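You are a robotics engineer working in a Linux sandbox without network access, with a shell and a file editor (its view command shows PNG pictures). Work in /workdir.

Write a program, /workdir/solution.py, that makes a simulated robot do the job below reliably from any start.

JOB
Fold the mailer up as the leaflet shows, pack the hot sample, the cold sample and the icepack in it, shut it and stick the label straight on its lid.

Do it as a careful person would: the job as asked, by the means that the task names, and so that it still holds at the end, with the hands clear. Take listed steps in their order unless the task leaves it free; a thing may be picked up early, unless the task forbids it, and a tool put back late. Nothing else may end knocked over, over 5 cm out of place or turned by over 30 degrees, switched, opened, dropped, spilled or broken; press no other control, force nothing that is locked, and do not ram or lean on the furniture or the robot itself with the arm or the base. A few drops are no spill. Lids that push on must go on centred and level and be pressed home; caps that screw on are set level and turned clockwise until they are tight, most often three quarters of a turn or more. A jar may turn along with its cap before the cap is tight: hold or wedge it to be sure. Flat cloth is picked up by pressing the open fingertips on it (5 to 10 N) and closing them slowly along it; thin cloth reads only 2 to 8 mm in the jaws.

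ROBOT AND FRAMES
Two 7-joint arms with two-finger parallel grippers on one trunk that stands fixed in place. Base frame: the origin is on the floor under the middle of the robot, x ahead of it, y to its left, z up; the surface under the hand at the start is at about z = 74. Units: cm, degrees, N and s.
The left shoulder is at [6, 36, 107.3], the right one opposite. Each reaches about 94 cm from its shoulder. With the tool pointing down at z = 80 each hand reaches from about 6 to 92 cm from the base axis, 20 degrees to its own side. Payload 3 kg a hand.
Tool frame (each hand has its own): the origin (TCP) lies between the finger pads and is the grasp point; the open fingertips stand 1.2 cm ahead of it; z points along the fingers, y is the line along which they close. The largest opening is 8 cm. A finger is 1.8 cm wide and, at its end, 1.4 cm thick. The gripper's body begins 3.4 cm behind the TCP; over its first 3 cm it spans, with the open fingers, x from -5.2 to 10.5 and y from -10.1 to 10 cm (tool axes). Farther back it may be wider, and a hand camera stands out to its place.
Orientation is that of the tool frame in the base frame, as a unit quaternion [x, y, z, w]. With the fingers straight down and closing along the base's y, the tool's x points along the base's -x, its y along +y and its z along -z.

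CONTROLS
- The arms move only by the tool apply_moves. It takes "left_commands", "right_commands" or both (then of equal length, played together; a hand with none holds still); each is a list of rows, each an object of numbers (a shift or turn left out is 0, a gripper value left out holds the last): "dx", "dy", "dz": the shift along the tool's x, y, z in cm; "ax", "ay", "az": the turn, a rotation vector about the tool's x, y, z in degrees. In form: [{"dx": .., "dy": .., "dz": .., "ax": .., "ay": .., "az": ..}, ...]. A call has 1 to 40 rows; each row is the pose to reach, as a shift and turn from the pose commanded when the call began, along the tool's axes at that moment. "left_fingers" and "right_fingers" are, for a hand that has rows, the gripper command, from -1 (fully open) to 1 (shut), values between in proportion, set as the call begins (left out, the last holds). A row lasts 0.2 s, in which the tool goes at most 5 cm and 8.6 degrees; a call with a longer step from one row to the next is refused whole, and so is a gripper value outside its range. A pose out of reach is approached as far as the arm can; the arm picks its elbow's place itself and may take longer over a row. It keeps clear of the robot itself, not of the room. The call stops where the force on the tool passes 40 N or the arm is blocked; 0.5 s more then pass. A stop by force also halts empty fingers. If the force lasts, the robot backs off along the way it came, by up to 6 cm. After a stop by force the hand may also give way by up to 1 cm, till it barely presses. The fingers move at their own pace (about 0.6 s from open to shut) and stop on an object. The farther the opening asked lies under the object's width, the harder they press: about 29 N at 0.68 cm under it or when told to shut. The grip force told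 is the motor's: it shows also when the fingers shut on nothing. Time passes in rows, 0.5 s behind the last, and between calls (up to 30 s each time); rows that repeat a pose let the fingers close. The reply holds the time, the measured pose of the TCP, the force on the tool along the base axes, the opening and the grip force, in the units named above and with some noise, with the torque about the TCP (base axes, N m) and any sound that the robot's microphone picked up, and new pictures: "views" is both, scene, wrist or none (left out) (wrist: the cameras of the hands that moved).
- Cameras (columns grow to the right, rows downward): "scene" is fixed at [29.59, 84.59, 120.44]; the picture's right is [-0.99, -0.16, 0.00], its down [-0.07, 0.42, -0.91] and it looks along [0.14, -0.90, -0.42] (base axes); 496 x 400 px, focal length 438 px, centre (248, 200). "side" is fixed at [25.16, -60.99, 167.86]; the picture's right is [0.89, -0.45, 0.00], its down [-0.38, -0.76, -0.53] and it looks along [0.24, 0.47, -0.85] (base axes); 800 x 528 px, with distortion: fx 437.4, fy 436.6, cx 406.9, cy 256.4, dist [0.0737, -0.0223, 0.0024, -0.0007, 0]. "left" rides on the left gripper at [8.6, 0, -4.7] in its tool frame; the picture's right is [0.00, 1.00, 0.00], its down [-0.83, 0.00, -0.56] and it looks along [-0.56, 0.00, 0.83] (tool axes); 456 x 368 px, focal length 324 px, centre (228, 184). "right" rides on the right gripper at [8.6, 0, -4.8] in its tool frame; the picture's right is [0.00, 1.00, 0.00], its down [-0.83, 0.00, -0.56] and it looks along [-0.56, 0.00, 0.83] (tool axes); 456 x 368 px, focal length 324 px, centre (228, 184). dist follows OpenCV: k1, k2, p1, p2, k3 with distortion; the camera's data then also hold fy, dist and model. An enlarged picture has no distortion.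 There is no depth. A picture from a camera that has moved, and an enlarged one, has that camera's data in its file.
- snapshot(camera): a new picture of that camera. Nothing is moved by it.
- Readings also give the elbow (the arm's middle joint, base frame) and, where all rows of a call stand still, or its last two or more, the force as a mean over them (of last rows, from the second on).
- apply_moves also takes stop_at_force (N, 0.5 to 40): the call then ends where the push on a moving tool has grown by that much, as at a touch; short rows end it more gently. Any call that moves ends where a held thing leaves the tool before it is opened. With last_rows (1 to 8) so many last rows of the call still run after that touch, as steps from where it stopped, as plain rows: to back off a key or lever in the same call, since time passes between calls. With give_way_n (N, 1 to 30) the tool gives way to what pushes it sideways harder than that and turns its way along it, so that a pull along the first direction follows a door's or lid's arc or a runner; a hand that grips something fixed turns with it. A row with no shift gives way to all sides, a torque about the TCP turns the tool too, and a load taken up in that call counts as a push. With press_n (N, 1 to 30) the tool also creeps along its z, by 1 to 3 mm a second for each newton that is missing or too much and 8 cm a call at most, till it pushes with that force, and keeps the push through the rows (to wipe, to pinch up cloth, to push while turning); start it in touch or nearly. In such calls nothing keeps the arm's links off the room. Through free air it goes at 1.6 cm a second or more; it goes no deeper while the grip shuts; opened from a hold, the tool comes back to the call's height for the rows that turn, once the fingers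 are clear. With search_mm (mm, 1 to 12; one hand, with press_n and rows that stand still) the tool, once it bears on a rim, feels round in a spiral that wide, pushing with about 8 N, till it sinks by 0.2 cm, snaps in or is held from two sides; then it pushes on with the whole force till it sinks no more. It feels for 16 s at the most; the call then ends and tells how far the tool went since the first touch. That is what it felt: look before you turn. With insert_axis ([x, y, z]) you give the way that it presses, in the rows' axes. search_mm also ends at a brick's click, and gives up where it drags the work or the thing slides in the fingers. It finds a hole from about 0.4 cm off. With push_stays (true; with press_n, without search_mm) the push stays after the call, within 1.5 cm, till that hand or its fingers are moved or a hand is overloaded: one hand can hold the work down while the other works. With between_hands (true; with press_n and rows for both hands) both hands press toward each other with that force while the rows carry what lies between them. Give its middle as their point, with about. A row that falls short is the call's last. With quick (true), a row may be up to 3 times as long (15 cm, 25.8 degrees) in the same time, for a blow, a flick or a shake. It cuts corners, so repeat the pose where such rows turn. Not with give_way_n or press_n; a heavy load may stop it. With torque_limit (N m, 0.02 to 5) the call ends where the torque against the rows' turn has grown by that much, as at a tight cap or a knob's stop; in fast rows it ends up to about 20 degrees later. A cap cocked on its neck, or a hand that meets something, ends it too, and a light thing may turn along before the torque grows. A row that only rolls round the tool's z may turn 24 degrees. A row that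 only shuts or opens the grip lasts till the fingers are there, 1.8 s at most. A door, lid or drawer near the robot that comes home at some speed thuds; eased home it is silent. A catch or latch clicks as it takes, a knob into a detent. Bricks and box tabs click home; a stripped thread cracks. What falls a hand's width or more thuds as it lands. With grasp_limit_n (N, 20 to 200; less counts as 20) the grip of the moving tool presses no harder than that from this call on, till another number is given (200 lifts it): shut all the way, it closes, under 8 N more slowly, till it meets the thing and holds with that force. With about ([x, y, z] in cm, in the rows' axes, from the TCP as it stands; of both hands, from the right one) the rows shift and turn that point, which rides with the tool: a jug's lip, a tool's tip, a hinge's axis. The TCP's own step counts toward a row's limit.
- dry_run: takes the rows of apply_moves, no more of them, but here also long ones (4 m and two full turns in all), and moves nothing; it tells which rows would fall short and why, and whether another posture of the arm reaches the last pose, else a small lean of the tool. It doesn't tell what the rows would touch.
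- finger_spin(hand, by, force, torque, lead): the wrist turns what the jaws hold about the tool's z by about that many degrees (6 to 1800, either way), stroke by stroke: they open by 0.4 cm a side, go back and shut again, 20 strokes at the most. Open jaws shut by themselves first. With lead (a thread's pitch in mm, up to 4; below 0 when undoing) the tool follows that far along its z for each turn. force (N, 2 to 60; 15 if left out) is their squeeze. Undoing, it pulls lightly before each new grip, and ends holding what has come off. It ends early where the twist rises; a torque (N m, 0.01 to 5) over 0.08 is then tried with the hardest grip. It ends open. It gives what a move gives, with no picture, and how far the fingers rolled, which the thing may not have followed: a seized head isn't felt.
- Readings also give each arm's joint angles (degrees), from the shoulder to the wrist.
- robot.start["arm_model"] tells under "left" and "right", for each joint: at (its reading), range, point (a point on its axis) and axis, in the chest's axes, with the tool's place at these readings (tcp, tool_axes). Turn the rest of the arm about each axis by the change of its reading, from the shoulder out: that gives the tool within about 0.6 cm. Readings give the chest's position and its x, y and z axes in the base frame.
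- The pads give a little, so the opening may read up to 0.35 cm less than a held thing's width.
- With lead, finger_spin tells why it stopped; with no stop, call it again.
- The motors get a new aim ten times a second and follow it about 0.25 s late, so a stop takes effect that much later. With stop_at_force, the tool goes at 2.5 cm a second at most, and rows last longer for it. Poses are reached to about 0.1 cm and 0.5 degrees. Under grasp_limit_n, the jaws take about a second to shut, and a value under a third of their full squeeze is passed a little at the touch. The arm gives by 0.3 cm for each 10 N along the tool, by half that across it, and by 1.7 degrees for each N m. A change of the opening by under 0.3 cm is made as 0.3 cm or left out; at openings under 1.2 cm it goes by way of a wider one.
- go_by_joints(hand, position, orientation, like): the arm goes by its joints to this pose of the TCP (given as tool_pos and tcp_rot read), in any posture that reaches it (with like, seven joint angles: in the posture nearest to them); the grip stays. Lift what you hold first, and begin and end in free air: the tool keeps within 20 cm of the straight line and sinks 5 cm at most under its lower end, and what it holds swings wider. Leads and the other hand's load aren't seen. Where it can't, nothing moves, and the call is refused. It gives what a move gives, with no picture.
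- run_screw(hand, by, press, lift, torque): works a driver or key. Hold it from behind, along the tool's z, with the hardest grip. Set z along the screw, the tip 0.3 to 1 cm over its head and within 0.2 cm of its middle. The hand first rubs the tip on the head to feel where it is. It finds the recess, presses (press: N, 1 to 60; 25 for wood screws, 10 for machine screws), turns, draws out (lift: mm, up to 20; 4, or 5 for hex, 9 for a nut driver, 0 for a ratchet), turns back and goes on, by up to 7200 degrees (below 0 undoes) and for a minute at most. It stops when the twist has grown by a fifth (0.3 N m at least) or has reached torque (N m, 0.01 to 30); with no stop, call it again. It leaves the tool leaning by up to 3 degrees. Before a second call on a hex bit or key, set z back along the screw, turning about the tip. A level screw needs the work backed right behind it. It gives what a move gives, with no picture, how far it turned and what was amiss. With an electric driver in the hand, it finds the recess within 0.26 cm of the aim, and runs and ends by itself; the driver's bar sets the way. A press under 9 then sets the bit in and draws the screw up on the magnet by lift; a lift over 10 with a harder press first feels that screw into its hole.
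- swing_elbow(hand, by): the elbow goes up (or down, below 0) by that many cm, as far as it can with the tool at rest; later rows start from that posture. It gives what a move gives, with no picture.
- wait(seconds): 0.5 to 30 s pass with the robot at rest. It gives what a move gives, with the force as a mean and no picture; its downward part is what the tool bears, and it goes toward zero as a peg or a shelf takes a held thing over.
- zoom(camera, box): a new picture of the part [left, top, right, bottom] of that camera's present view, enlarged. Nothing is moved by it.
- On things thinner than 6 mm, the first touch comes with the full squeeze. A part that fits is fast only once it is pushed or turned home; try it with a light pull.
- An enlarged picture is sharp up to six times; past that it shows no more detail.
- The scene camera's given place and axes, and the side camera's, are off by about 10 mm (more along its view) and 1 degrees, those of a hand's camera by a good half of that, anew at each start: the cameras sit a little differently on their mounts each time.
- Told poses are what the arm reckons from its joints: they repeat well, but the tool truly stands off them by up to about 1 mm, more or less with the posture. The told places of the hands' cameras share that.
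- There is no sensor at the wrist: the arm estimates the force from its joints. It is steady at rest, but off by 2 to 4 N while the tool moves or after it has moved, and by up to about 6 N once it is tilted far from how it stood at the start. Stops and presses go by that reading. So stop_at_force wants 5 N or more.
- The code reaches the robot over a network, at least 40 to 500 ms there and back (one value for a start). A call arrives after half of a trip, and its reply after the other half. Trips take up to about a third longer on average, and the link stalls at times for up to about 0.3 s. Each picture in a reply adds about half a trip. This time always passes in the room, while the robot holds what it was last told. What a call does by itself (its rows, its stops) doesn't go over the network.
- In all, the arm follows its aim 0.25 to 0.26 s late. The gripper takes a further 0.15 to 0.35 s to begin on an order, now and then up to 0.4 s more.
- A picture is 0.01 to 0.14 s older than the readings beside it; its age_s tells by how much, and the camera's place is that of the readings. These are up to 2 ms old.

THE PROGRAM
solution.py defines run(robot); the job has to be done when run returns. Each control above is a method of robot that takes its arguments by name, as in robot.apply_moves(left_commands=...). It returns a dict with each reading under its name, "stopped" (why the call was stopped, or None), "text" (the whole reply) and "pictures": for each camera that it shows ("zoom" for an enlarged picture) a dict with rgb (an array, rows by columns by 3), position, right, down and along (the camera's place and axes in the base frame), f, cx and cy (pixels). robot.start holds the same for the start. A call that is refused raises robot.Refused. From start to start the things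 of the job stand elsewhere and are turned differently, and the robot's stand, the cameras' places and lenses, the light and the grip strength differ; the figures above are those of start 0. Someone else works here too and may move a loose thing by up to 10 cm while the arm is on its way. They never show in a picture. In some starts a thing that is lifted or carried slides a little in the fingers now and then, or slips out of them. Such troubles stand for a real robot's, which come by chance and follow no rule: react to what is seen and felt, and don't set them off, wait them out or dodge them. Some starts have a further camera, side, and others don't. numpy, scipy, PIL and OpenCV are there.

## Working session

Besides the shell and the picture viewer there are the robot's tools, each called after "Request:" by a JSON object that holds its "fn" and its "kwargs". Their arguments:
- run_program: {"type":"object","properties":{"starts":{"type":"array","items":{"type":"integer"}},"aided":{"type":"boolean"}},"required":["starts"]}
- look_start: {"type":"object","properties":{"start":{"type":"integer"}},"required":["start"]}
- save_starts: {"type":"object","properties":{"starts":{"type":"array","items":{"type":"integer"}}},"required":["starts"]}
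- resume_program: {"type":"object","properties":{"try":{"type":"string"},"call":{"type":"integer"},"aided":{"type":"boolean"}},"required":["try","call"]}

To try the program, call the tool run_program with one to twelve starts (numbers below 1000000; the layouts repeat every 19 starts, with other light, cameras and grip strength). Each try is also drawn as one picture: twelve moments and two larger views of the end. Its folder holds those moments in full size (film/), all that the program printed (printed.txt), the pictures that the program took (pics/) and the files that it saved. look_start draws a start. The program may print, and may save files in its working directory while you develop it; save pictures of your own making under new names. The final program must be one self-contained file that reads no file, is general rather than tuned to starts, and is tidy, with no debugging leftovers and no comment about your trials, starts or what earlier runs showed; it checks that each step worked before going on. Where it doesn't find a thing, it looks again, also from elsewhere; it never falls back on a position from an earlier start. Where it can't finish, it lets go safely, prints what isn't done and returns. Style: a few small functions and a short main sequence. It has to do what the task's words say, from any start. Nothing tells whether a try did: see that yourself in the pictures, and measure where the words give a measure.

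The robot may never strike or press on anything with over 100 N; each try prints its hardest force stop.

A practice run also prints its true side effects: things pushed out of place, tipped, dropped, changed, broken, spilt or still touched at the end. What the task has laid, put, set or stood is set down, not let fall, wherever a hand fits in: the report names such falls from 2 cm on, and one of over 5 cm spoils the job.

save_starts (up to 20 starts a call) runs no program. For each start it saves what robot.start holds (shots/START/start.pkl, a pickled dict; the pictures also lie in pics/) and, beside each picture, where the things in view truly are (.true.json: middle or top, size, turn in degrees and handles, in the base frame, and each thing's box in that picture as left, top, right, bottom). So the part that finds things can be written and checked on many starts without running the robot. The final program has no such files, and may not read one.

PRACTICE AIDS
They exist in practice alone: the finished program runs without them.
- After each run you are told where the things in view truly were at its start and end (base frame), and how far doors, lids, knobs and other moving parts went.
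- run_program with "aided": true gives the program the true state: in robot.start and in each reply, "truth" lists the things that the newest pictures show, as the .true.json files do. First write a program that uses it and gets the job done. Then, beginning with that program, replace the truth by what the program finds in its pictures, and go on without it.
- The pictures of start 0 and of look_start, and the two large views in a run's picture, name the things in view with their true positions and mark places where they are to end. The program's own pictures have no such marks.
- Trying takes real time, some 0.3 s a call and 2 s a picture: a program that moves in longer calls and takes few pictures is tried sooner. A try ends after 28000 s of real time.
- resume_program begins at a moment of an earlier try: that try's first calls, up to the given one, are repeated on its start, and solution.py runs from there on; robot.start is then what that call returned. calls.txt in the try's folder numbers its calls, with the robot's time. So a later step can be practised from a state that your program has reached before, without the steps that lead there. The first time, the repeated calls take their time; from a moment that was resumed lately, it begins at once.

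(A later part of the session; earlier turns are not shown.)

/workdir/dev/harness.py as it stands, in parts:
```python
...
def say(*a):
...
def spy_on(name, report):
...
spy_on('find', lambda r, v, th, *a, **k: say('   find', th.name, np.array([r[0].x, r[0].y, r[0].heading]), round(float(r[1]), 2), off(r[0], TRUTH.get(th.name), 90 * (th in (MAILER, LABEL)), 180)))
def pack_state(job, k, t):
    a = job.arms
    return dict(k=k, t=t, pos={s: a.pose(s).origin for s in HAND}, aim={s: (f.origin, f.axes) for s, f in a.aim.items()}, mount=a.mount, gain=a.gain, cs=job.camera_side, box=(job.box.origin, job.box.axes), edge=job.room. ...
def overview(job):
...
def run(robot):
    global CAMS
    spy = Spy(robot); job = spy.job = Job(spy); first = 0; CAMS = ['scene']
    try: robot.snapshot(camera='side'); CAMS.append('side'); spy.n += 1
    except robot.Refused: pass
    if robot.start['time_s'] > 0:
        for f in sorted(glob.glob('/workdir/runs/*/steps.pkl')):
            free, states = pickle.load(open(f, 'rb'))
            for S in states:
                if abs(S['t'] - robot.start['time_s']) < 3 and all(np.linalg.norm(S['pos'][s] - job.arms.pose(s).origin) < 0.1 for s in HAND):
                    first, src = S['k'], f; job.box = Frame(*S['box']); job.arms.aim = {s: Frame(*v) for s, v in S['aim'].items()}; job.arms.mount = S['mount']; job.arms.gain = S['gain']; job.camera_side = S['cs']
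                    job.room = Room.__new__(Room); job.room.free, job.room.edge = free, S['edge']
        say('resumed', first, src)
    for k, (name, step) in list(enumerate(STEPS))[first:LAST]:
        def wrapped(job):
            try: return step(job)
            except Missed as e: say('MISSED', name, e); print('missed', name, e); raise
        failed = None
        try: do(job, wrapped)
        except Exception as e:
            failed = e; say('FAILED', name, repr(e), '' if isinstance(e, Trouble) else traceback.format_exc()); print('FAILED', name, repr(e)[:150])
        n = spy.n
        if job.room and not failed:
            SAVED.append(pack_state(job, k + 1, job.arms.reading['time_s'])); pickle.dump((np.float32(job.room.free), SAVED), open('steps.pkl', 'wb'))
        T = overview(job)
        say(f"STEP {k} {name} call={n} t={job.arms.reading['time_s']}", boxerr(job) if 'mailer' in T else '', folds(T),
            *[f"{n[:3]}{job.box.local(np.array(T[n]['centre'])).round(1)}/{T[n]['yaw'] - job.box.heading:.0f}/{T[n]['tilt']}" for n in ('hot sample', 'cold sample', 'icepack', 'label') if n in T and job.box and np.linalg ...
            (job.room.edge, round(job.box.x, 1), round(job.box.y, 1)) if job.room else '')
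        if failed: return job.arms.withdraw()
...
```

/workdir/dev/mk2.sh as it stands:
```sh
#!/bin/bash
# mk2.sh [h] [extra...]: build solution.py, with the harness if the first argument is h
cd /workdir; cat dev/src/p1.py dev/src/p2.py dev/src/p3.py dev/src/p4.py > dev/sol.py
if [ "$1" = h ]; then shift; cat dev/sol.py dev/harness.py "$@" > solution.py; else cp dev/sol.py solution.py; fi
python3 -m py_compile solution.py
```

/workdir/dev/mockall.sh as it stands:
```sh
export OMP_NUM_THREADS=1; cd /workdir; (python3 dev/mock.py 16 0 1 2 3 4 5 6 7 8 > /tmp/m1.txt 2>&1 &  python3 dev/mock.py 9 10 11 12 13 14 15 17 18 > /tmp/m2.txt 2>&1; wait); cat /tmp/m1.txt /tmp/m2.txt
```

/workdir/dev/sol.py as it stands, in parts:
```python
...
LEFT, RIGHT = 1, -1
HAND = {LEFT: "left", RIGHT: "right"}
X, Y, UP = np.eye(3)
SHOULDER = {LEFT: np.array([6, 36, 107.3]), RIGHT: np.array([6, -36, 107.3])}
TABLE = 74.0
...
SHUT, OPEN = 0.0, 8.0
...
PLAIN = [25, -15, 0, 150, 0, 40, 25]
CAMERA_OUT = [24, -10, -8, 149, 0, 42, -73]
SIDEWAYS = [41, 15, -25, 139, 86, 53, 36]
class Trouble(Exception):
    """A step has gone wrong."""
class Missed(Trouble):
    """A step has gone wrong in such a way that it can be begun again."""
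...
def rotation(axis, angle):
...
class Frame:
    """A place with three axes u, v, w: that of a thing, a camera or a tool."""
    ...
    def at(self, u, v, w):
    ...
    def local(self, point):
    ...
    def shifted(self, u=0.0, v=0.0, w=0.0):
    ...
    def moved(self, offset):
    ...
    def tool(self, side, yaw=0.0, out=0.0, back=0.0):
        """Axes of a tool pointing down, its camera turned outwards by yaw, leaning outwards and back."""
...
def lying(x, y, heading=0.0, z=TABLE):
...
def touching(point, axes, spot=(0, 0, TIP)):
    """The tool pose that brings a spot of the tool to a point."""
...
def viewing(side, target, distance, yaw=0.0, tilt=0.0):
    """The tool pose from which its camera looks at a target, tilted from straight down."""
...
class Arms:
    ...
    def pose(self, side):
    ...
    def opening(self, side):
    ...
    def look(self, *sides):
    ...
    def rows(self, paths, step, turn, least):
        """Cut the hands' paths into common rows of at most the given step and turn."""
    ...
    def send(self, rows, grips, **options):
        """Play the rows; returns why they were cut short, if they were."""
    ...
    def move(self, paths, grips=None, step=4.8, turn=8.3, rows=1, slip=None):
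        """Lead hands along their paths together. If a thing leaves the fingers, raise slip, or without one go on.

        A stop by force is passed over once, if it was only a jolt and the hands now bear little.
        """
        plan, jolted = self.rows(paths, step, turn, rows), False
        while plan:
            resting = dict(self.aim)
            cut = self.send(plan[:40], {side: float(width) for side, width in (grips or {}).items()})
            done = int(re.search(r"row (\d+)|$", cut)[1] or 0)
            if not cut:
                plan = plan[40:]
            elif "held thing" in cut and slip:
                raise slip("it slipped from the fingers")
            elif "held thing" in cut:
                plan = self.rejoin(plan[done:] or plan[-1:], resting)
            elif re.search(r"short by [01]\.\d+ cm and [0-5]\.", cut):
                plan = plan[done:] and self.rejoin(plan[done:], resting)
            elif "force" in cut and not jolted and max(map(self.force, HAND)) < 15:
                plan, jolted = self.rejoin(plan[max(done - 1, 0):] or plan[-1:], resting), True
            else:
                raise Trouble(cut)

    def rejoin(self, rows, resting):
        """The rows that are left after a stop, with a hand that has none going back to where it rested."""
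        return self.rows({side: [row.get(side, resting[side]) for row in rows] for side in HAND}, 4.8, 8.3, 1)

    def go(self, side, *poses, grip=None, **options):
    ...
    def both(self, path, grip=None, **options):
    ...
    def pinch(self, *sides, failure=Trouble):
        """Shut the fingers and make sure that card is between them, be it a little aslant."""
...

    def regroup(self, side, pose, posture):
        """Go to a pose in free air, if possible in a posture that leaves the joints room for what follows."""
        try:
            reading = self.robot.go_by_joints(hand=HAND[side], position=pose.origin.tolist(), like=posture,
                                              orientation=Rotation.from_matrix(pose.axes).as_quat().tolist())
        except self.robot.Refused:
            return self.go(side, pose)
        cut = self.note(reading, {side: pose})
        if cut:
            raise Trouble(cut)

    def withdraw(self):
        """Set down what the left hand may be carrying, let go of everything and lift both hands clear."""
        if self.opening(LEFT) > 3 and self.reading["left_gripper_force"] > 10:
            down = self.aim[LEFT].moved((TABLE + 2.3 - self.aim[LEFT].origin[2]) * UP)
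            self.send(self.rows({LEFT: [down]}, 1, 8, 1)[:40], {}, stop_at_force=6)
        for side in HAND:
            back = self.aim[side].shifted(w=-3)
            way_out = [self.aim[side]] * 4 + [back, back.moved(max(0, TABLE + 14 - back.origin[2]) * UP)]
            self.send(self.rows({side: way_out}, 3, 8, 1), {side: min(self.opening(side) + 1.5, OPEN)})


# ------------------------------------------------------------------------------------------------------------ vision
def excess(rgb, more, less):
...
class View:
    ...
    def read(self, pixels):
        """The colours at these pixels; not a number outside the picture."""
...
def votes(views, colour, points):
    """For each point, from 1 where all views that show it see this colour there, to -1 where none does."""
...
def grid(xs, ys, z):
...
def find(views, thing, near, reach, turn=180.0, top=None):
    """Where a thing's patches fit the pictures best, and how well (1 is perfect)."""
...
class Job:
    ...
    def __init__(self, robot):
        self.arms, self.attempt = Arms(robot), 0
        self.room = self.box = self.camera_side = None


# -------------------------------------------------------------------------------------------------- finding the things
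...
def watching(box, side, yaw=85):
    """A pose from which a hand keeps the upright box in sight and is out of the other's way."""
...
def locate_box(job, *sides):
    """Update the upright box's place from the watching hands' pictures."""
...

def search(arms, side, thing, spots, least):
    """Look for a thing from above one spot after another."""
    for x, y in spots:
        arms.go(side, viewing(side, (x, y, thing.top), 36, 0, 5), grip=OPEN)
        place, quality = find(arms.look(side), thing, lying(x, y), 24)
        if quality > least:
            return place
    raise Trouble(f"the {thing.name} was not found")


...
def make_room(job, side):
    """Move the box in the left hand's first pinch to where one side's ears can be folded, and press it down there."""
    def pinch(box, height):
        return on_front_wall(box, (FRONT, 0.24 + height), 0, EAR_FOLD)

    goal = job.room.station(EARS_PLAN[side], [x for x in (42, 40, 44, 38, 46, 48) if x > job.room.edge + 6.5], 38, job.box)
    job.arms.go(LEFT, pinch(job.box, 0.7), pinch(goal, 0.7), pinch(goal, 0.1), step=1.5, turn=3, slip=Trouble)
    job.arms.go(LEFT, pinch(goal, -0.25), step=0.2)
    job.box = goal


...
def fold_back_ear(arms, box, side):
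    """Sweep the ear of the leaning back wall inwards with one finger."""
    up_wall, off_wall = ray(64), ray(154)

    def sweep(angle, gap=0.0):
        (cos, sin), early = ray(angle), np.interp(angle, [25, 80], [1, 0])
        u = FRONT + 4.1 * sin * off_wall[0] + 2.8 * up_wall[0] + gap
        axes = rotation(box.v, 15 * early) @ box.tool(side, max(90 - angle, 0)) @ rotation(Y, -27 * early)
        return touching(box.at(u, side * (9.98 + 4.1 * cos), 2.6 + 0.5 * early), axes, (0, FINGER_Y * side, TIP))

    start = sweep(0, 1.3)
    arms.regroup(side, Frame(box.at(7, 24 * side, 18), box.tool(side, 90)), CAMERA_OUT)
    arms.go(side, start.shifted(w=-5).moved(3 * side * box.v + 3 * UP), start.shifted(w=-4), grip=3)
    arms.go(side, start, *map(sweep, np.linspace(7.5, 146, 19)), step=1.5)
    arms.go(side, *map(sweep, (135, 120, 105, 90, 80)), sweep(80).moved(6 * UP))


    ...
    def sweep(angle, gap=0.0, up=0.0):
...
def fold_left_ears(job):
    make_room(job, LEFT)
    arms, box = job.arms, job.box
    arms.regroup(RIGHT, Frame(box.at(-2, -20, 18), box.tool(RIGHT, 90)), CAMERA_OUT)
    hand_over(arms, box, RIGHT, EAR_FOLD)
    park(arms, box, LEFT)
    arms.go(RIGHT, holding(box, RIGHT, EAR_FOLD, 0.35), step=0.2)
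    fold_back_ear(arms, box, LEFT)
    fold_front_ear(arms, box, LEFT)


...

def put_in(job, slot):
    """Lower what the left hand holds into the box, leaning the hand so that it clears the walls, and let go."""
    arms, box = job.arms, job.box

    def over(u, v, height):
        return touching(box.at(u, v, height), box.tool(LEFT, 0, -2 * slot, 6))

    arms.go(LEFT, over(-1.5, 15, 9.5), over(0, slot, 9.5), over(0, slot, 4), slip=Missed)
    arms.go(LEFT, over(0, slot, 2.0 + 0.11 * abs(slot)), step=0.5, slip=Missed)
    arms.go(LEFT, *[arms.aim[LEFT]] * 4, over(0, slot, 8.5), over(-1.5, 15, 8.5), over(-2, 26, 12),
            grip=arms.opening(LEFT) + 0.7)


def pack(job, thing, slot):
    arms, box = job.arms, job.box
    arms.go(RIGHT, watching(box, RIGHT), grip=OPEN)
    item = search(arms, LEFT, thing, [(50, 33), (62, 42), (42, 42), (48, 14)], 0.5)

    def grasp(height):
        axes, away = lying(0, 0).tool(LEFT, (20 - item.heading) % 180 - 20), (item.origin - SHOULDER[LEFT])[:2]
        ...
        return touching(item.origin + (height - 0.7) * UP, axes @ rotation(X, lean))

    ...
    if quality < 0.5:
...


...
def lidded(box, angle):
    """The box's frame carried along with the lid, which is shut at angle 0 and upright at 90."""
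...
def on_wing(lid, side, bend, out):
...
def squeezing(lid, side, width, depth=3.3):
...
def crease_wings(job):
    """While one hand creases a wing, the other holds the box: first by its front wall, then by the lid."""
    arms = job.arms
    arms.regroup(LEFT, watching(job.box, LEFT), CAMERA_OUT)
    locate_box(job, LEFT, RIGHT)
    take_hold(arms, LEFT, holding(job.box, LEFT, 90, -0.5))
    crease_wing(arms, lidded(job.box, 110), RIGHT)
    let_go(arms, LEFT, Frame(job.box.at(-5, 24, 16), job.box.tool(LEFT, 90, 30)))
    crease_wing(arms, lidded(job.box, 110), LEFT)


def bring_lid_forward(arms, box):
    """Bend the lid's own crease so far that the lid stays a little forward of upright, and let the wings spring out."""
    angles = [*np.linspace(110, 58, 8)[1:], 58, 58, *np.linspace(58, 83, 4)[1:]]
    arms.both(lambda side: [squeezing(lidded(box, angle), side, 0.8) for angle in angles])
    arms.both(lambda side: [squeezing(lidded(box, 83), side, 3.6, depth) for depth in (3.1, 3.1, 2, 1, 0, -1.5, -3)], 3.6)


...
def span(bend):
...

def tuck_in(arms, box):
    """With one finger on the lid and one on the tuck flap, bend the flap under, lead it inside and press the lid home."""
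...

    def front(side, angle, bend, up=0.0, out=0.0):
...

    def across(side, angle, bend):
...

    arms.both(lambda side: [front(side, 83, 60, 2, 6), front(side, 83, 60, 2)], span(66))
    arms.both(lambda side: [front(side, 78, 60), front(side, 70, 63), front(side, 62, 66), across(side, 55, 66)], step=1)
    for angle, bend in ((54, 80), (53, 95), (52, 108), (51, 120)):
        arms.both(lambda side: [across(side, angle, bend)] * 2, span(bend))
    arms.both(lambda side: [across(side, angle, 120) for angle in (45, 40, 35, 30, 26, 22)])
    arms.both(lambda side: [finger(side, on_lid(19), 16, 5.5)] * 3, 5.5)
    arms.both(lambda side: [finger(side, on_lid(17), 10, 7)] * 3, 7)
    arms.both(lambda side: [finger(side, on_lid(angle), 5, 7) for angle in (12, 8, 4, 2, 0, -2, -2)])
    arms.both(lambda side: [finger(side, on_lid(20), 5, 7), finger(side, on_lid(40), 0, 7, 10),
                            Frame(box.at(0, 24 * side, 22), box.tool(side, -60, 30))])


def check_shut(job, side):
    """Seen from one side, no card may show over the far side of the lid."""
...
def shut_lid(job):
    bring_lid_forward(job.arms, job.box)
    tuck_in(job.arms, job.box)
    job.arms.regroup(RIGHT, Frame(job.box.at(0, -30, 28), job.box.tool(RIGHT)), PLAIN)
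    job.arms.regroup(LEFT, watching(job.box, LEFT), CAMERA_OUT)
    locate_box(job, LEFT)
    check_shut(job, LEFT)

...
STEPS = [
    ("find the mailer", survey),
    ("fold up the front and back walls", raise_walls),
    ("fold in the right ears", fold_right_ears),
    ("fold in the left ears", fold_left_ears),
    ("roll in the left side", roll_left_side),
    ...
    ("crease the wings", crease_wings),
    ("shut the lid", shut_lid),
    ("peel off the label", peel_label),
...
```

```bash
cd /workdir; grep -l "left the tool" runs/09[4-9]*/log.txt runs/100*/log.txt | while read f; do grep -H "left the tool" $f | grep -vE "tuck_in|crease_wing|squeeze_flap|lock_flap|bring_lid" | cut -c1-110; done; for s in 4 11; do echo == $s; sed -n '/STEP 7 /,/STEP 10 /p' runs/100_start$s/log.txt | sed -E 's/ q\[[^]]*\] e-?[0-9]+//g; s/np.float64//g; s/\(the readings are.*//; s/ (B=(89|9[01])|F=(89|90)|[LR][bf]e=(89|90)|[LR]iw=9[0-9]|[LR]ow=90|[LR]wt=8[0-9])//g; s/ lid=-1. tuck=6.//; s/ R F[^o]*o[^ ]*//' | grep -B9 -A16 "left the tool" | cut -c1-260; done; sed -n 1,171p dev/src/p2.py
```

```text
runs/097_start16/log.txt:  198 t=355.3 withdraw:233 L* F[-1, 2, -1] o1.98/0 q[28, 26, -18, 124, 84, 75, 54] e2
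runs/100_start11/log.txt:  147 t=270.7 put_in:879 pack:906 L* F[-1, 2, -3] o1.87/0 q[20, 35, 20, 127, -35, 11,
runs/100_start4/log.txt:  189 t=413.7 put_in:878 pack:906 L* F[-1, 1, 1] o0.0/17 q[-25, 15, 53, 146, -46, 34, 
== 4
  180 t=397.6 search:554 pack:887 L* F[-2, 1, 0] o8.01/0 box[-0.1  0.1  0.1] 0.2 tilt0  
   find icepack [57.52 37.73 77.  ] 0.9 err[-0.18  0.03  0.  ]
  182 t=401.8 pack:894 L* F[-1, 1, 0] o6.19/0 tuck=62 box[-0.1  0.1  0.1] 0.2 tilt0  
   find icepack [57.58 37.91 76.  ] 0.92 err[-0.12  0.21 -1.  ]
  184 t=403.4 pack:898 L* F[-2, 0, -1] o6.19/0 tuck=62 box[-0.1  0.1  0.1] 0.2 tilt0  
  185 t=405.2 pack:899 L* F[-2, 2, 1] o6.19/0 tuck=62 box[-0.1  0.1  0.1] 0.2 tilt0  
  186 t=407.4 pack:900 L* F[-1, 2, 0] o4.34/24 tuck=62 box[-0.1  0.1  0.1] 0.2 tilt0  
  187 t=411.3 pack:904 L* F[-1, 1, -1] o4.34/24 tuck=62 box[-0.1  0.1  0.1] 0.2 tilt0  
   fit [45.92  0.2  -0.25] 0.77 err[ 0.12 -0.1  -0.25]
  189 t=413.7 put_in:878 pack:906 L* F[-1, 1, 1] o0.0/17 box[-0.1  0.1  0.1] 0.3 tilt0  !!['heard: thud', 'stopped in row 5 (left hand): the held thing left the tool; the commanded pose is now the measured one']
MISSED pack the icepack it slipped from the fingers
  190 t=416.0 withdraw:241 L* F[-1, 1, -1] o1.5/0 box[-0.1  0.1  0.1] 0.3 tilt0  
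  191 t=418.1 withdraw:241 L F[-1, 0, -1] o1.5/0 R* F[1, 0, -1] o7.94/0 box[-0.1  0.1  0.1] 0.3 tilt0  
  192 t=419.2 pack:886 L F[-1, 0, -1] o1.5/0 R* F[2, 0, 2] o7.94/0 box[-0.1  0.1  0.1] 0.3 tilt0  
  193 t=422.1 search:554 pack:887 L* F[-1, 2, -1] o8.01/0 box[-0.1  0.1  0.1] 0.3 tilt0  
   find icepack [ 43.91  22.02 165.  ] 0.89 err[0.01 0.32 0.  ]
  195 t=424.7 pack:894 L* F[-3, 2, 0] o6.19/0 lid=-19 box[-0.1  0.1  0.1] 0.3 tilt0  
   find icepack [ 43.54  21.89 165.  ] 0.91 err[-0.36  0.19  0.  ]
  197 t=426.6 pack:898 L* F[-2, 2, 0] o6.19/0 box[-0.1  0.1  0.1] 0.3 tilt0  
  198 t=428.3 pack:899 L* F[-2, 3, 1] o6.19/0 box[-0.1  0.1  0.1] 0.3 tilt0  
  199 t=430.4 pack:900 L* F[-2, 2, 0] o4.34/24 box[-0.1  0.1  0.1] 0.3 tilt0  
  200 t=432.1 pack:904 L* F[-1, 0, -2] o4.34/24 tuck=62 box[-0.1  0.1  0.1] 0.3 tilt0  
   fit [45.91  0.19 -0.2 ] 0.77 err[ 0.11 -0.11 -0.2 ]
  202 t=435.8 put_in:878 pack:906 L* F[-1, 1, -1] o4.34/24 lid=-19 box[-0.1  0.1  0.1] 0.2 tilt0  
  203 t=437.3 put_in:879 pack:906 L* F[-1, 1, 8] o4.34/24 lid=-19 box[-0.1  0.1  0.1] 0.2 tilt0  
  204 t=442.2 put_in:880 pack:906 L* F[-2, 2, -1] o5.04/0 lid=-19 box[-0.1  0.1  0.1] 0.2 tilt0  
== 11
   find hot sample [  55.16   41.27 -106.  ] 0.8 err[-0.14 -0.13 -0.  ]
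  139 t=258.2 pack:894 L* F[-1, 1, 0] o6.2/0 box[0.  0.3 0.1] 0.0 tilt0  
   find hot sample [  55.25   41.6  -106.  ] 0.87 err[-0.05  0.2  -0.  ]
  141 t=259.3 pack:898 L* F[0, 1, -2] o6.2/0 box[0.  0.3 0.1] 0.0 tilt0  
  142 t=260.8 pack:899 L* F[1, 2, -2] o6.2/0 box[0.  0.3 0.1] 0.0 tilt0  
  143 t=262.6 pack:900 L* F[1, 1, -2] o3.9/38 box[0.  0.3 0.1] 0.0 tilt0  
  144 t=266.2 pack:904 L* F[2, 0, -2] o3.86/37 tuck=61 box[0.  0.3 0.1] 0.0 tilt0  
   fit [46.09  0.39  0.49] 0.77 err[0.09 0.09 0.49]
  146 t=269.5 put_in:878 pack:906 L* F[-1, 1, 0] o3.86/36 lid=-19 box[-0.1 -0.1  0.1] -0.5 tilt0  
  147 t=270.7 put_in:879 pack:906 L* F[-1, 2, -3] o1.87/0 lid=-19 box[-0.1 -0.1  0.1] -0.5 tilt0  !!['stopped in row 3 (left hand): the held thing left the tool; the commanded pose is now the measured one']
MISSED pack the hot sample it slipped from the fingers
  148 t=273.6 withdraw:241 L* F[0, -1, -2] o3.39/0 box[-0.1 -0.1  0.1] -0.5 tilt0  
  149 t=275.6 withdraw:241 L F[0, 0, -3] o3.39/0 R* F[0, -1, 1] o8.0/0 box[-0.1 -0.1  0.1] -0.5 tilt0  
  150 t=276.4 pack:886 L F[1, 1, -3] o3.39/0 R* F[0, 0, 2] o8.0/0 box[-0.1 -0.1  0.1] -0.5 tilt0  
  151 t=278.8 search:554 pack:887 L* F[2, -1, -2] o7.96/0 lid=-18 tuck=57 box[-0.1 -0.1  0.1] -0.5 tilt0  
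   find hot sample [ 73.38  38.22 100.  ] 0.14 err[ 26.98  43.82 -80.  ]
  153 t=280.7 search:554 pack:887 L* F[-3, -2, -2] o7.96/0 lid=-18 tuck=57 box[-0.1 -0.1  0.1] -0.5 tilt0  
   find hot sample [ 85.38  48.04 100.  ] 0.14 err[ 38.98  53.64 -80.  ]
  155 t=283.5 search:554 pack:887 L* F[1, 2, -2] o7.96/0 lid=-18 tuck=57 box[-0.1 -0.1  0.1] -0.5 tilt0  
   find hot sample [ 65.38  32.7  100.  ] 0.13 err[ 18.98  38.3  -80.  ]
  157 t=285.7 search:554 pack:887 L* F[1, 1, -2] o7.96/0 lid=-18 tuck=57 box[-0.1 -0.1  0.1] -0.5 tilt0  
   find hot sample [46.58 -5.63  5.  ] 0.82 err[ 0.18 -0.03  5.  ]
  159 t=288.0 pack:894 L* F[-1, 0, -1] o6.16/0 lid=-21 tuck=98 box[-0.7 -4.9  0.7] 3.5 tilt5  
   find hot sample [43.76 -3.9   5.  ] 0.0 err[-2.34  6.4   1.  ]
MISSED pack the hot sample the hot sample has been moved
  161 t=290.4 withdraw:241 L* F[0, -1, -3] o7.64/0 box[-0.2 -4.9  0.2] 3.5 tilt0  
# ------------------------------------------------------------------------------------------------------------ vision

def excess(rgb, more, less):
    return (rgb[..., more] - rgb[..., less]) / (rgb.sum(-1) + 30)


def wood(rgb):
    return excess(rgb, 0, 2) > 0.06


def balance(rgb):
    """Gains that take out a camera's colour cast, from a picture that mostly shows the wooden table."""
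    tint = np.median(rgb[wood(rgb)], 0)
    return np.float32((1.21, 1.025, 0.765)) * tint.mean() / tint


def card(rgb):
    return excess(rgb, 2, 0) > 0.12


def red(rgb):
    return excess(rgb, 0, 1) > 0.12


def blue(rgb):
    return excess(rgb, 2, 1) > np.where(rgb[..., 2] > 110, 0.07, 0.15)


def teal(rgb):
    return (excess(rgb, 1, 0) > 0.09) & (excess(rgb, 2, 1) < 0.05)


def white(rgb):
    return (abs(excess(rgb, 2, 0)) < 0.06) & (rgb.min(-1) > 120)


class Thing:
    """What is known of a thing beforehand: coloured patches on its top, the height of that top, and its width."""

    def __init__(self, name, colour, patches, top, width=None):
        self.name, self.colour, self.patches, self.top, self.width = name, colour, patches, top, width


BLANK = mirrored([(-12.2, 1.05), (-12.2, 9.98), (-12, 9.98), (-11.8, 13), (-10.38, 15.5), (-6.03, 15.42),
                  (-6.03, 16.62), (-5.65, 16.62), (-5.33, 23.48), (5.33, 23.48), (5.65, 16.62), (6.03, 16.62),
                  (6.03, 15.42), (10.38, 15.5), (11.8, 13), (12, 9.98), (12.35, 9.2), (12.97, 10.98), (14.12, 12.36),
                  (15.58, 13.54), (17.3, 14.6), (21.12, 14.6), (23.02, 9.2), (23.75, 9.2), (23.75, 8.75),
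                  (27.63, 8.75), (28.76, 8.1), (29.35, 6.96)])
BAND_AND_CAP = [rectangle(-3.35, 1.65, 0.25, 1.6), rectangle(2.4, 4.0, -0.8, 0.8)]
MAILER = Thing("mailer", card, [BLANK], TABLE + CARD)
HOT = Thing("hot sample", red, BAND_AND_CAP, TABLE + 2.05, 4.0)
COLD = Thing("cold sample", blue, BAND_AND_CAP, TABLE + 2.05, 4.0)
ICEPACK = Thing("icepack", teal, [rectangle(-4.1, 4.1, -2.2, 2.2)], TABLE + 1.6, 4.4)
LABEL = Thing("label", white, [rectangle(-5, 5, -3, 3)], TABLE + 7.5)


class View:
    """A hand camera's picture, with the correction (shift and turn) of that camera's mount."""

    def __init__(self, picture, gain, mount):
        self.picture, self.mount = picture, mount
        self.rgb = gain * gaussian_filter(np.asarray(picture["rgb"], np.float32), (0.7, 0.7, 0))

    def camera(self):
        told = Frame(self.picture["position"], np.column_stack([self.picture[k] for k in ("right", "down", "along")]))
        return Frame(told.at(*self.mount[:3]), told.axes @ rotation(self.mount[3:], 1))

    def project(self, points):
        seen = self.camera().local(points)
        centre = np.array([self.picture["cx"], self.picture["cy"]]) - 0.5
        return centre + self.picture["f"] * seen[..., :2] / np.maximum(seen[..., 2:], 0.01)

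    def read(self, pixels):
        """The colours at these pixels; not a number outside the picture."""
        where = [pixels[..., 1], pixels[..., 0]]
        return np.stack([map_coordinates(self.rgb[..., c], where, order=1, cval=np.nan) for c in range(3)], -1)


def votes(views, colour, points):
    """For each point, from 1 where all views that show it see this colour there, to -1 where none does."""
    seen = np.array([view.read(view.project(points)) for view in views])
    shown = np.isfinite(seen[..., 0]).sum(0)
    return ((2 * colour(seen).sum(0) - shown) / np.maximum(shown, 1)).astype(np.float32)


def grid(xs, ys, z):
    return np.stack(np.broadcast_arrays(xs[:, None], ys[None, :], z), -1)


def stencil(patch, heading, cell, radius):
    """Weights that add up to 1/2 on the patch and to -1/2 on a rim around it."""
    corners = radius + lying(0, 0, heading).spread(patch)[:, 1::-1] / cell
    inside = cv2.fillPoly(np.zeros((2 * radius + 1,) * 2, np.uint8), [np.int32(16 * corners)], 1, shift=4)
    rim = cv2.dilate(inside, np.ones((3, 3), np.uint8), iterations=radius // 10) - inside
    return (inside / inside.sum() - rim / rim.sum()).astype(np.float32) / 2


def find(views, thing, near, reach, turn=180.0, top=None):
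    """Where a thing's patches fit the pictures best, and how well (1 is perfect)."""
    size = 1.2 * np.linalg.norm(np.vstack(thing.patches), axis=1).max()
    top = top or thing.top
    for radius, notch in ((30, 5), (100, 1)):
        cell = size / radius
        span = cell * np.arange(-(int(reach / cell) + radius), int(reach / cell) + radius + 1)
        seen, fits = votes(views, thing.colour, grid(near.x + span, near.y + span, top)), []
        seen = cv2.morphologyEx(seen, cv2.MORPH_CLOSE, np.ones((3, 3)), iterations=round(0.2 / cell))
        for heading in near.heading + notch * np.arange(-(turn // notch), turn // notch + 1):
            match = np.prod([cv2.matchTemplate(seen, stencil(patch, heading, cell, radius), cv2.TM_CCORR).clip(0)
                             for patch in thing.patches], 0) ** (1 / len(thing.patches))
            i, j = np.unravel_index(match.argmax(), match.shape)
            fits.append((match[i, j], near.x + span[i + radius], near.y + span[j + radius], heading))
        quality, *place = max(fits)
        near, reach, turn = lying(*place, top), 3 * cell, notch
    return near, quality


def along(outline, gap=0.6):
    """Points along the edges of a closed outline that runs clockwise, and its outward normals there."""
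    points, normals = [], []
    for a, b in zip(outline, np.roll(outline, -1, 0)):
        length = np.linalg.norm(b - a)
        for share in np.linspace(0.4 / length, 1 - 0.4 / length, int(length / gap) if length > 1.2 else 0):
            points.append(a + share * (b - a))
            normals.append((a[1] - b[1], b[0] - a[0]) / length)
    return np.array(points), np.array(normals)


def card_edges(view, points, normals, reach):
    """Where card gives way to wood near these points: which were found, their pixels, the normals in the picture."""
    pixels = view.project(points)
    tangent = view.project(points + 0.1 * np.cross(normals, UP)) - pixels
    across = tangent[:, ::-1] * (1, -1) / np.linalg.norm(tangent, axis=1)[:, None]
    across *= np.sign((across * (view.project(points + 0.1 * normals) - pixels)).sum(1))[:, None]
    steps = np.arange(-reach - 3, reach + 3.01, 0.5)
    line = view.read(pixels[:, None] + steps[:, None] * across[:, None])
    tint = line[..., 2] - line[..., 0]
    drop = np.nan_to_num(tint[:, 4:-8] - tint[:, 8:-4]) * card(line[:, :-12]) * wood(line[:, 12:])
    best = drop.argmax(1).clip(1, drop.shape[1] - 2)
    before, peak, after = (drop[np.arange(len(best)), best + k] for k in (-1, 0, 1))
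    found = (peak > 20) & (peak >= before) & (peak >= after)
    shift = steps[best + 6] + 0.25 * (before - after) / np.minimum(before - 2 * peak + after, -1e-6)
    return found, pixels + shift[:, None] * across, across


def silhouette(view, box, edge, height):
    """Points and normals of an edge as the camera sees it: the top of walls that face away, else their foot."""
    points, normals = box.spread(edge[0]), box.spread(edge[1]) - box.origin
    facing = ((view.camera().origin - points) * normals).sum(1) > 0
    return points + np.where(facing, CREASE, height)[:, None] * UP, normals


def fit_edge(views, box, edge, height, reaches, mounts=()):
    """Fit the mailer's place, and any given camera mounts, to its edge; also tells the least share that a view saw."""
    def placed(x):
        for i, mount in enumerate(mounts):
            mount[:] = x[3 + 6 * i:9 + 6 * i]
        return [silhouette(view, lying(*x[:3]), edge, height) for view in views]

    def misfit(x):
        gaps = [((view.project(points) - pixels) * across).sum(1)[found]
                for view, (points, _), (found, pixels, across) in zip(views, placed(x), seen)]
        return np.concatenate(gaps + [1.2 * x[3:], 0.05 * (x[:3] - start[:3])])

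    x = start = np.concatenate([(box.x, box.y, box.heading), *mounts])
    for reach in reaches:
        seen = [card_edges(view, *shape, reach) for view, shape in zip(views, placed(x))]
        x = least_squares(misfit, x, loss="cauchy", f_scale=0.15 * reach).x
    shown = [np.isfinite(view.read(view.project(points))[:, 0]).sum() for view, (points, _) in zip(views, placed(x))]
    return lying(*x[:3]), min(found.sum() / max(count, 10) for (found, _, _), count in zip(seen, shown))
```

```bash
cd /workdir; ls runs/100_start11/pics | grep png | tail -12 | tr '\n' ' '; cd runs/100_start11; L=$(ls pics/*_left.png | tail -2 | head -1); cd ..; python3 ../dev/mont.py /tmp/m.jpg 3 560 100_start11/$L 100_start8/pics/244_left.png 100_start8/pics/223_left.png
```

```text
189_left.png 195_left.png 197_left.png 199_left.png 201_left.png 203_left.png 209_left.png 211_left.png 213_left.png 215_left.png 216_scene.png 217_side.png 
```

View /tmp/m.jpg

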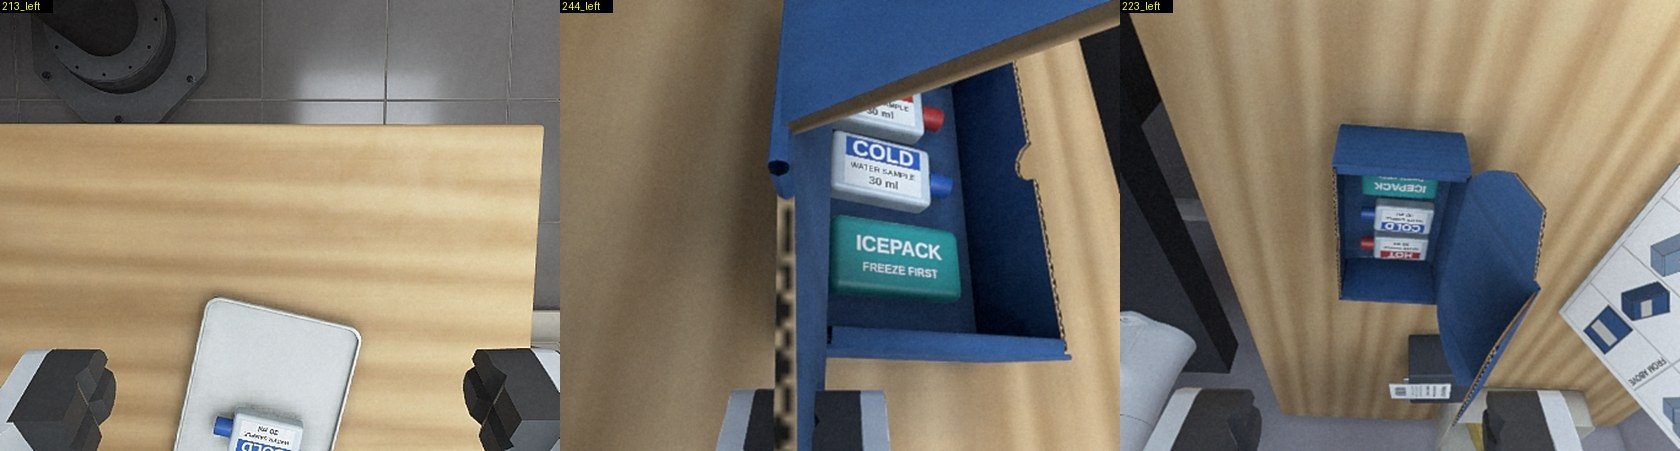

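```bash
cd /workdir; grep -rhoE "stopped in row [0-9]+[^'\"]{0,140}" runs/*/printed.txt runs/*/log.txt 2>/dev/null | sed -E 's/[0-9.]+/N/g; s/(left|right) hand/H/' | sort | uniq -c | sort -rn | head
```

```text
     80 stopped in row N (H): the held thing left the tool; the commanded pose is now the measured one
     51 stopped in row N (H): the force on the tool passed its limit at N N (the readings are from after the stop); the commanded pose is now the measured 
     35 stopped in row N (H): the force on the tool passed its limit at N N (the readings are from after the stop); the commanded pose is now the measured
     12 stopped in row N (H): the arm was blocked; the commanded pose is now the measured one
      7 stopped in row N (H): the force on the tool passed its limit at N N (the readings are from after the stop); the commanded pose is no
      3 stopped in row N (H): the force on the tool passed its limit at N N (the readings are from after the stop) (hand on the other arm); the commanded p
      3 stopped in row N (H): the force on the tool changed by as much as was asked; the commanded pose now lies on the row
      3 stopped in row N (H): the arm was blocked (forearm on something outside); the commanded pose is now the measured one
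      2 stopped in row N (H): the force on the tool passed its limit at N N (the readings are from after the stop); the commanded pose is now the measure
      1 stopped in row N (H): the force on the tool passed its limit at N N (the readings are from after the stop); the commanded pose is n
```

```bash
cd /workdir; python3 - <<'EOF'
import re
def sub(path, a, b):
    s = open(path).read(); assert s.count(a) == 1, (a, s.count(a)); open(path, 'w').write(s.replace(a, b))
p1, p2, p3, p4 = (f'dev/src/p{i}.py' for i in (1, 2, 3, 4))
sub(p1, "A stop by force is passed over once, if it was only a jolt and the hands now bear little.", "After a stop by force that was only a jolt, the hands creep up to that place again and go on, twice at most.")
sub(p1, "plan, jolted = self.rows(paths, step, turn, rows), False", "plan, jolts = self.rows(paths, step, turn, rows), 0")
sub(p1, '''not jolted and max(map(self.force, HAND)) < 15:
                plan, jolted = self.rejoin(plan[max(done - 1, 0):] or plan[-1:], resting), True''', '''jolts < 2 and max(map(self.force, HAND)) < 15:
                plan, jolts = self.rejoin(plan[max(done - 1, 0):] or plan[-1:], resting, 0.08), jolts + 1''')
sub(p1, '''    def rejoin(self, rows, resting):
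        """The rows that are left after a stop, with a hand that has none going back to where it rested."""
        return self.rows({side: [row.get(side, resting[side]) for row in rows] for side in HAND}, 4.8, 8.3, 1)
''', '''    def rejoin(self, rows, resting, step=4.8):
        """The rows that are left after a stop, with a hand that has none going back to where it rested."""
        first, *others = [resting | row for row in rows]
        return self.rows({side: [first[side]] for side in HAND}, step, 8.3, 1) + others
''')
sub(p1, '''    def regroup(self''', '''    def feel(self, side, pose):
        """Go slowly towards a pose; tells whether the hand met something on the way."""
        return self.send(self.rows({side: [pose]}, 0.6, 8.3, 1)[:40], {}, stop_at_force=9)

    def regroup(self''')
sub(p1, '''            down = self.aim[LEFT].moved((TABLE + 2.3 - self.aim[LEFT].origin[2]) * UP)
            self.send(self.rows({LEFT: [down]}, 1, 8, 1)[:40], {}, stop_at_force=6)
''', '''            self.feel(LEFT, self.aim[LEFT].moved((TABLE + 2.3 - self.aim[LEFT].origin[2]) * UP))
''')
sub(p1, '''{side: min(self.opening(side) + 1.5, OPEN)})
''', '''{side: min(self.opening(side) + 1.5, OPEN)})
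            self.aim[side] = self.pose(side)
''')
sub(p2, '''class Thing:''', '''def unlike_card(rgb):
    return excess(rgb, 2, 1) < 0.07


class Thing:''')
sub(p3, "        self.room = self.box = self.camera_side = None\n", "        self.room = self.box = self.camera_side = None\n        self.filled = []\n")
sub(p4, "start = sweep(0, 1.3)", "start = sweep(0, 2.4)")
sub(p4, "pinch(goal, -0.25), step=0.2)", "pinch(goal, -0.25), step=0.1)")
sub(p4, "EAR_FOLD, 0.35), step=0.2)", "EAR_FOLD, 0.35), step=0.1)")
s = open(p4).read()
a, b = s.index("def put_in(job"), s.index("# ----", s.index("def pack(job"))
s = s[:a] + '''def pick_up(job, thing):
    """Find a thing, take it in the left hand and bring it beside the box."""
    arms, box = job.arms, job.box
    item = search(arms, LEFT, thing, [(50, 33), (62, 42), (42, 42), (48, 14)], 0.5)
    if (abs(box.local(item.origin)[:2]) < (9, 13)).all():
        raise Trouble(f"the {thing.name} lies where the hand cannot get at it")

    def grasp(height):
        """The hand leans so as to keep clear of the robot's own shoulder and of the box."""
        axes, away = lying(0, 0).tool(LEFT, (20 - item.heading) % 180 - 20), (item.origin - SHOULDER[LEFT]) * (1, 1, 0)
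        near_robot = max(0, 2.6 * (29.5 + 0.35 * height - np.linalg.norm(away))) * away / np.linalg.norm(away)
        near_box = np.interp(box.local(item.origin)[1], [14.5, 16.5, 20.5, 22], [18, 12, 7, 0]) * box.v
        spot = item.origin + (height - 0.7 - 0.35 * (job.attempt > 0)) * UP
        return touching(spot, axes @ rotation(X, axes[:, 1] @ (near_robot + near_box)))

    arms.go(LEFT, grasp(8), grip=6.2)
    item, quality = find(arms.look(LEFT), thing, item, 3, 20)
    if quality < 0.5:
        raise Missed(f"the {thing.name} has been moved")
    arms.go(LEFT, grasp(3))
    if arms.feel(LEFT, grasp(0)):
        raise Missed(f"the fingers did not get down beside the {thing.name}")
    arms.grip(SHUT, LEFT)
    if abs(arms.opening(LEFT) - thing.width) > 0.5:
        raise Missed(f"the fingers did not get hold of the {thing.name}")
    beside = touching(box.at(-3, max(27, box.local(item.origin)[1] - 6), 9.5), box.tool(LEFT))
    arms.go(LEFT, grasp(5), beside, slip=Missed)


def put_in(job, wanted):
    """Lower what the left hand holds into the freest lane near the wanted one, leaning to clear the walls."""
    arms, box = job.arms, job.box
    overlap, _, lane = min((sum(abs(v - lane) < 2.5 for v in job.filled), abs(lane - wanted), lane)
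                           for lane in np.linspace(-5.1, 5.1, 21))

    def over(u, v, height):
        return touching(box.at(u, v, height), box.tool(LEFT, 0, -2 * lane, 6))

    arms.go(LEFT, over(-1.5, 15, 9.5), over(0, lane, 9.5), over(0, lane, 4), slip=Missed)
    arms.go(LEFT, over(0, lane, 3.3 if overlap else 2.0 + 0.11 * abs(lane)), step=0.5)
    arms.go(LEFT, *[arms.aim[LEFT]] * 4, over(0, lane, 8.5), over(-1.5, 15, 8.5), over(-2, 26, 12),
            grip=arms.opening(LEFT) + 0.7)


def newly_filled(job):
    """Look into the box from above, note which lanes across it are filled, and tell whether they are more now."""
    box, before, lanes = job.box, len(job.filled), np.arange(-8.5, 8.6, 0.5)
    job.arms.go(LEFT, viewing(LEFT, box.at(0, 0, 2), 34), grip=OPEN)
    spots = box.origin + grid(np.arange(-4.5, 4.6, 0.5), lanes, 1.9) @ box.axes.T
    job.filled = lanes[(votes(job.arms.look(LEFT), unlike_card, spots) > 0).sum(0) > 4]
    return len(job.filled) > before + 2


def pack(job, thing, lane):
    """Bring a thing into the box, unless it has just slipped into it."""
    job.arms.go(RIGHT, watching(job.box, RIGHT), grip=OPEN)
    if job.attempt and newly_filled(job):
        return
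    pick_up(job, thing)
    locate_box(job, RIGHT)
    put_in(job, lane)
    if not newly_filled(job):
        raise Missed(f"the {thing.name} is not in the box")


''' + s[b:]
open(p4, 'w').write(s)
sub(p4, '''def bring_lid_forward(arms, box):
    """Bend the lid's own crease so far that the lid stays a little forward of upright, and let the wings spring out."""
    angles = [*np.linspace(110, 58, 8)[1:], 58, 58, *np.linspace(58, 83, 4)[1:]]
    arms.both(lambda side: [squeezing(lidded(box, angle), side, 0.8) for angle in angles])
    arms.both(lambda side: [squeezing(lidded(box, 83), side, 3.6, depth) for depth in (3.1, 3.1, 2, 1, 0, -1.5, -3)], 3.6)
''', '''def bring_lid_forward(job):
    """Bend the lid's own crease so far that the lid stays a little forward of upright, and let the wings spring out."""
    arms, box = job.arms, job.box
    angles = [*np.linspace(110, 58, 8)[1:], 58, 58, *np.linspace(58, 83, 4)[1:]]
    arms.both(lambda side: [squeezing(lidded(box, angle), side, 0.8) for angle in angles])
    arms.grip(3.6, LEFT, RIGHT)
    arms.both(lambda side: [squeezing(lidded(box, 83), side, 3.6, depth) for depth in (3.1, 3.1, 2, 1, 0, -1.5, -3)])
''')
sub(p4, "def tuck_in(arms, box):", "def tuck_in(arms, box, start):")
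sub(p4, '''    arms.both(lambda side: [front(side, 83, 60, 2, 6), front(side, 83, 60, 2)], span(66))
    arms.both(lambda side: [front(side, 78, 60), front(side, 70, 63), front(side, 62, 66), across(side, 55, 66)], step=1)
''', '''    tilting = [(angle, bend) for angle, bend in ((78, 60), (70, 63), (62, 66)) if angle < start]
    arms.both(lambda side: [front(side, start, 60, 2, 6), front(side, start, 60, 2)], span(66))
    arms.both(lambda side: [front(side, *way) for way in tilting] + [across(side, 55, 66)], step=1)
''')
sub(p4, '''    arms.both(lambda side: [across(side, angle, 120) for angle in (45, 40, 35, 30, 26, 22)])
''', '''    try:
        arms.both(lambda side: [across(side, angle, 120) for angle in (45, 40, 35, 30, 26, 22)])
        blocked = min(map(arms.force, HAND)) > 16
    except Trouble:
        blocked = True
    if blocked:
        arms.both(lambda side: [across(side, 55, 66), front(side, 62, 60, 2), front(side, 62, 60, 2, 8)], span(66))
        raise Missed("the tuck flap did not go in behind the front wall")
''')
sub(p4, '''    bring_lid_forward(job.arms, job.box)
    tuck_in(job.arms, job.box)
    job.arms.regroup(RIGHT, Frame(job.box.at(0, -30, 28), job.box.tool(RIGHT)), PLAIN)
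    job.arms.regroup(LEFT, watching(job.box, LEFT), CAMERA_OUT)
''', '''    arms = job.arms
    if job.attempt:
        watch_box(job)
        for side in HAND:
            arms.regroup(side, on_wing(lidded(job.box, 90), side, 0, 13), SIDEWAYS)
    tuck_in(arms, job.box, 62 if job.attempt else 83)
    arms.regroup(RIGHT, Frame(job.box.at(0, -30, 28), job.box.tool(RIGHT)), PLAIN)
    arms.regroup(LEFT, watching(job.box, LEFT), CAMERA_OUT)
''')
sub(p4, '''def search(arms''', '''def watch_box(job):
    for side in HAND:
        job.arms.regroup(side, watching(job.box, side), CAMERA_OUT)
    locate_box(job, LEFT, RIGHT)


def search(arms''')
sub(p4, '''    arms.regroup(LEFT, watching(job.box, LEFT), CAMERA_OUT)
    locate_box(job, LEFT, RIGHT)
    take_hold''', '''    watch_box(job)
    take_hold''')
sub(p4, '''    ("shut the lid", shut_lid),''', '''    ("bend the lid forward", bring_lid_forward),
    ("shut the lid", shut_lid),''')
h = 'dev/harness.py'
sub(h, "edge=job.room.edge)", "edge=job.room.edge, filled=job.filled)")
sub(h, "job.camera_side = S['cs']", "job.camera_side = S['cs']; job.filled = S.get('filled', [])")
sub(h, "def pack_state", "spy_on('newly_filled', lambda r, job: say('   filled', r, list(map(float, job.filled))))\ndef pack_state")
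EOF
python3 --version; cat > dev/x2.py <<'EOF'

LAST = 14
def bring_lid_forward(job):
    arms, box = job.arms, job.box
    angles = [*np.linspace(110, 58, 8)[1:], 58, 58, *np.linspace(58, 83, 4)[1:]]
    arms.both(lambda side: [squeezing(lidded(box, angle), side, 0.8) for angle in angles])
    arms.both(lambda side: [squeezing(lidded(box, 83), side, 3.6, depth) for depth in (3.1, 3.1, 2, 1, 0, -1.5, -3)], 3.6)
    job.box = box.shifted(0.6)
STEPS[12] = ('old forward', bring_lid_forward)
EOF
dev/mk2.sh h dev/x2.py; bash dev/mockall.sh 2>&1 | tail -22 | cut -c1-200
```

```text
Python 3.13.15
16: edge 23/23.0 [(32, 0.0), (42, 0.0), (42, 0.0), (32, -4.0), (46, 0.0)] t=272 calls=118 flapgap [9.  2.2 2.2 8.8] shovegap 4.6>5.5 FAIL pack the hot sample the hot sample is not in the box | 2 hands
0: edge 23/23.0 [(32, -1.0), (42, -5.0), (42, -5.0), (32, -3.5), (46, -0.5)] t=289 calls=119 flapgap [2.1 0.6 0.6 2.2] shovegap 0.3>1.3 FAIL pack the hot sample the hot sample is not in the box | 2 ha
1: edge 33/33.0 [(42, -8.0), (40, -5.0), (42, -8.0), (35, -6.0), (46, -3.5)] t=287 calls=119 flapgap [1.5 0.5 1.  1.3] shovegap 4.0>0.6 FAIL pack the hot sample the hot sample is not in the box | 1 re
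2: edge 23/23.0 [(32, -1.0), (42, -4.0), (42, -4.0), (32, -4.0), (46, 0.0)] t=292 calls=119 flapgap [1.9 1.3 1.3 3.9] shovegap 6.5>1.5 FAIL pack the hot sample the hot sample is not in the box | 2 han
3: edge 33/33.0 [(42, 0.0), (42, 2.0), (42, 0.0), (35, 0.0), (46, 0.0)] t=281 calls=118 flapgap [4.9 2.7 4.7 5.8] shovegap 2.6>2.3 FAIL pack the hot sample the hot sample is not in the box | 2 hands 0
4: edge 23/23.0 [(32, -0.0), (42, 7.5), (42, 0.0), (32, -1.0), (46, 0.0)] t=290 calls=119 flapgap [11.9  1.7  8.9 12.1] shovegap 0.3>0.7 FAIL pack the hot sample the hot sample is not in the box | 2 h
5: edge 33/33.0 [(42, -3.0), (40, 0.0), (40, 0.0), (35, -2.5), (46, 0.0)] t=278 calls=118 flapgap [1.6 1.5 1.5 2.4] shovegap 1.4>0.5 FAIL pack the hot sample the hot sample is not in the box | 2 hands
6: edge 33/33.0 [(42, -0.0), (42, 0.0), (42, 0.0), (35, 0.0), (46, 0.0)] t=271 calls=118 flapgap [5.4 5.3 5.3 5.4] shovegap 7.5>5.3 FAIL pack the hot sample the hot sample is not in the box | 2 hands 
7: edge 28/28.0 [(37, 0.0), (42, 3.0), (42, 0.0), (35, 0.0), (46, 0.0)] t=291 calls=119 flapgap [9.5 3.2 5.6 7.5] shovegap 2.3>3.4 FAIL pack the hot sample the hot sample is not in the box | 2 hands 0
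8: edge 23/23.0 [(32, 0.0), (42, 2.0), (42, 0.0), (32, -4.0), (46, 0.0)] t=283 calls=119 flapgap [11.8  6.6  8.5 14.8] shovegap 6.5>7.3 FAIL pack the hot sample the hot sample is not in the box | 2 ha
9: edge 23/23.0 [(32, 0.0), (42, 1.5), (42, 0.0), (32, -4.0), (46, 0.0)] t=275 calls=118 flapgap [11.8  4.5  5.2 12.1] shovegap 3.8>4.5 FAIL pack the hot sample the hot sample is not in the box | 2 ha
10: edge 23/23.0 [(32, -0.0), (42, 3.5), (42, 0.0), (32, -1.5), (46, 0.0)] t=289 calls=119 flapgap [11.7  2.   5.5  9.7] shovegap 4.4>2.2 FAIL pack the hot sample the hot sample is not in the box | 2 
11: edge 33/33.0 [(42, 0.0), (42, 0.0), (42, 0.0), (35, 0.0), (46, 0.0)] t=286 calls=119 flapgap [11.8 11.6 11.6 12.9] shovegap 2.6>3.6 FAIL pack the hot sample the hot sample is not in the box | 1 fe
12: edge 33/33.0 [(42, -6.0), (42, -6.0), (42, -6.0), (35, -4.5), (46, -4.5)] t=288 calls=119 flapgap [1.8 1.5 1.5 1.8] shovegap 5.5>1.2 FAIL pack the hot sample the hot sample is not in the box | 2 h
13: edge 33/33.0 [(42, -1.0), (42, 0.0), (42, 0.0), (35, -3.0), (46, -3.0)] t=281 calls=118 flapgap [3.  1.8 1.8 3.2] shovegap 3.0>1.8 FAIL pack the hot sample the hot sample is not in the box | 2 han
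14: edge 23/23.0 [(32, -2.5), (40, -6.5), (42, -8.5), (32, -4.0), (46, -6.5)] t=285 calls=118 flapgap [1.1 1.6 1.8 1.8] shovegap 0.7>1.1 FAIL pack the hot sample the hot sample is not in the box | 2 e
15: edge 28/28.0 [(37, 0.0), (42, 5.0), (42, 0.0), (35, 0.0), (46, 0.0)] t=282 calls=118 flapgap [12.7  5.   8.5 10.4] shovegap 5.6>5.9 FAIL pack the hot sample the hot sample is not in the box | 2 ha
17: edge 33/33.0 [(42, -0.0), (42, -0.5), (42, -0.5), (35, -1.0), (46, -2.0)] t=279 calls=118 flapgap [2.1 1.8 1.8 2.4] shovegap 3.2>1.0 FAIL pack the hot sample the hot sample is not in the box | 2 h
18: edge 33/33.0 [(42, -0.0), (42, 0.0), (42, 0.0), (35, 0.0), (46, 0.0)] t=286 calls=119 flapgap [6.5 6.4 6.4 7.5] shovegap 6.2>6.0 FAIL pack the hot sample the hot sample is not in the box | 2 hands
```

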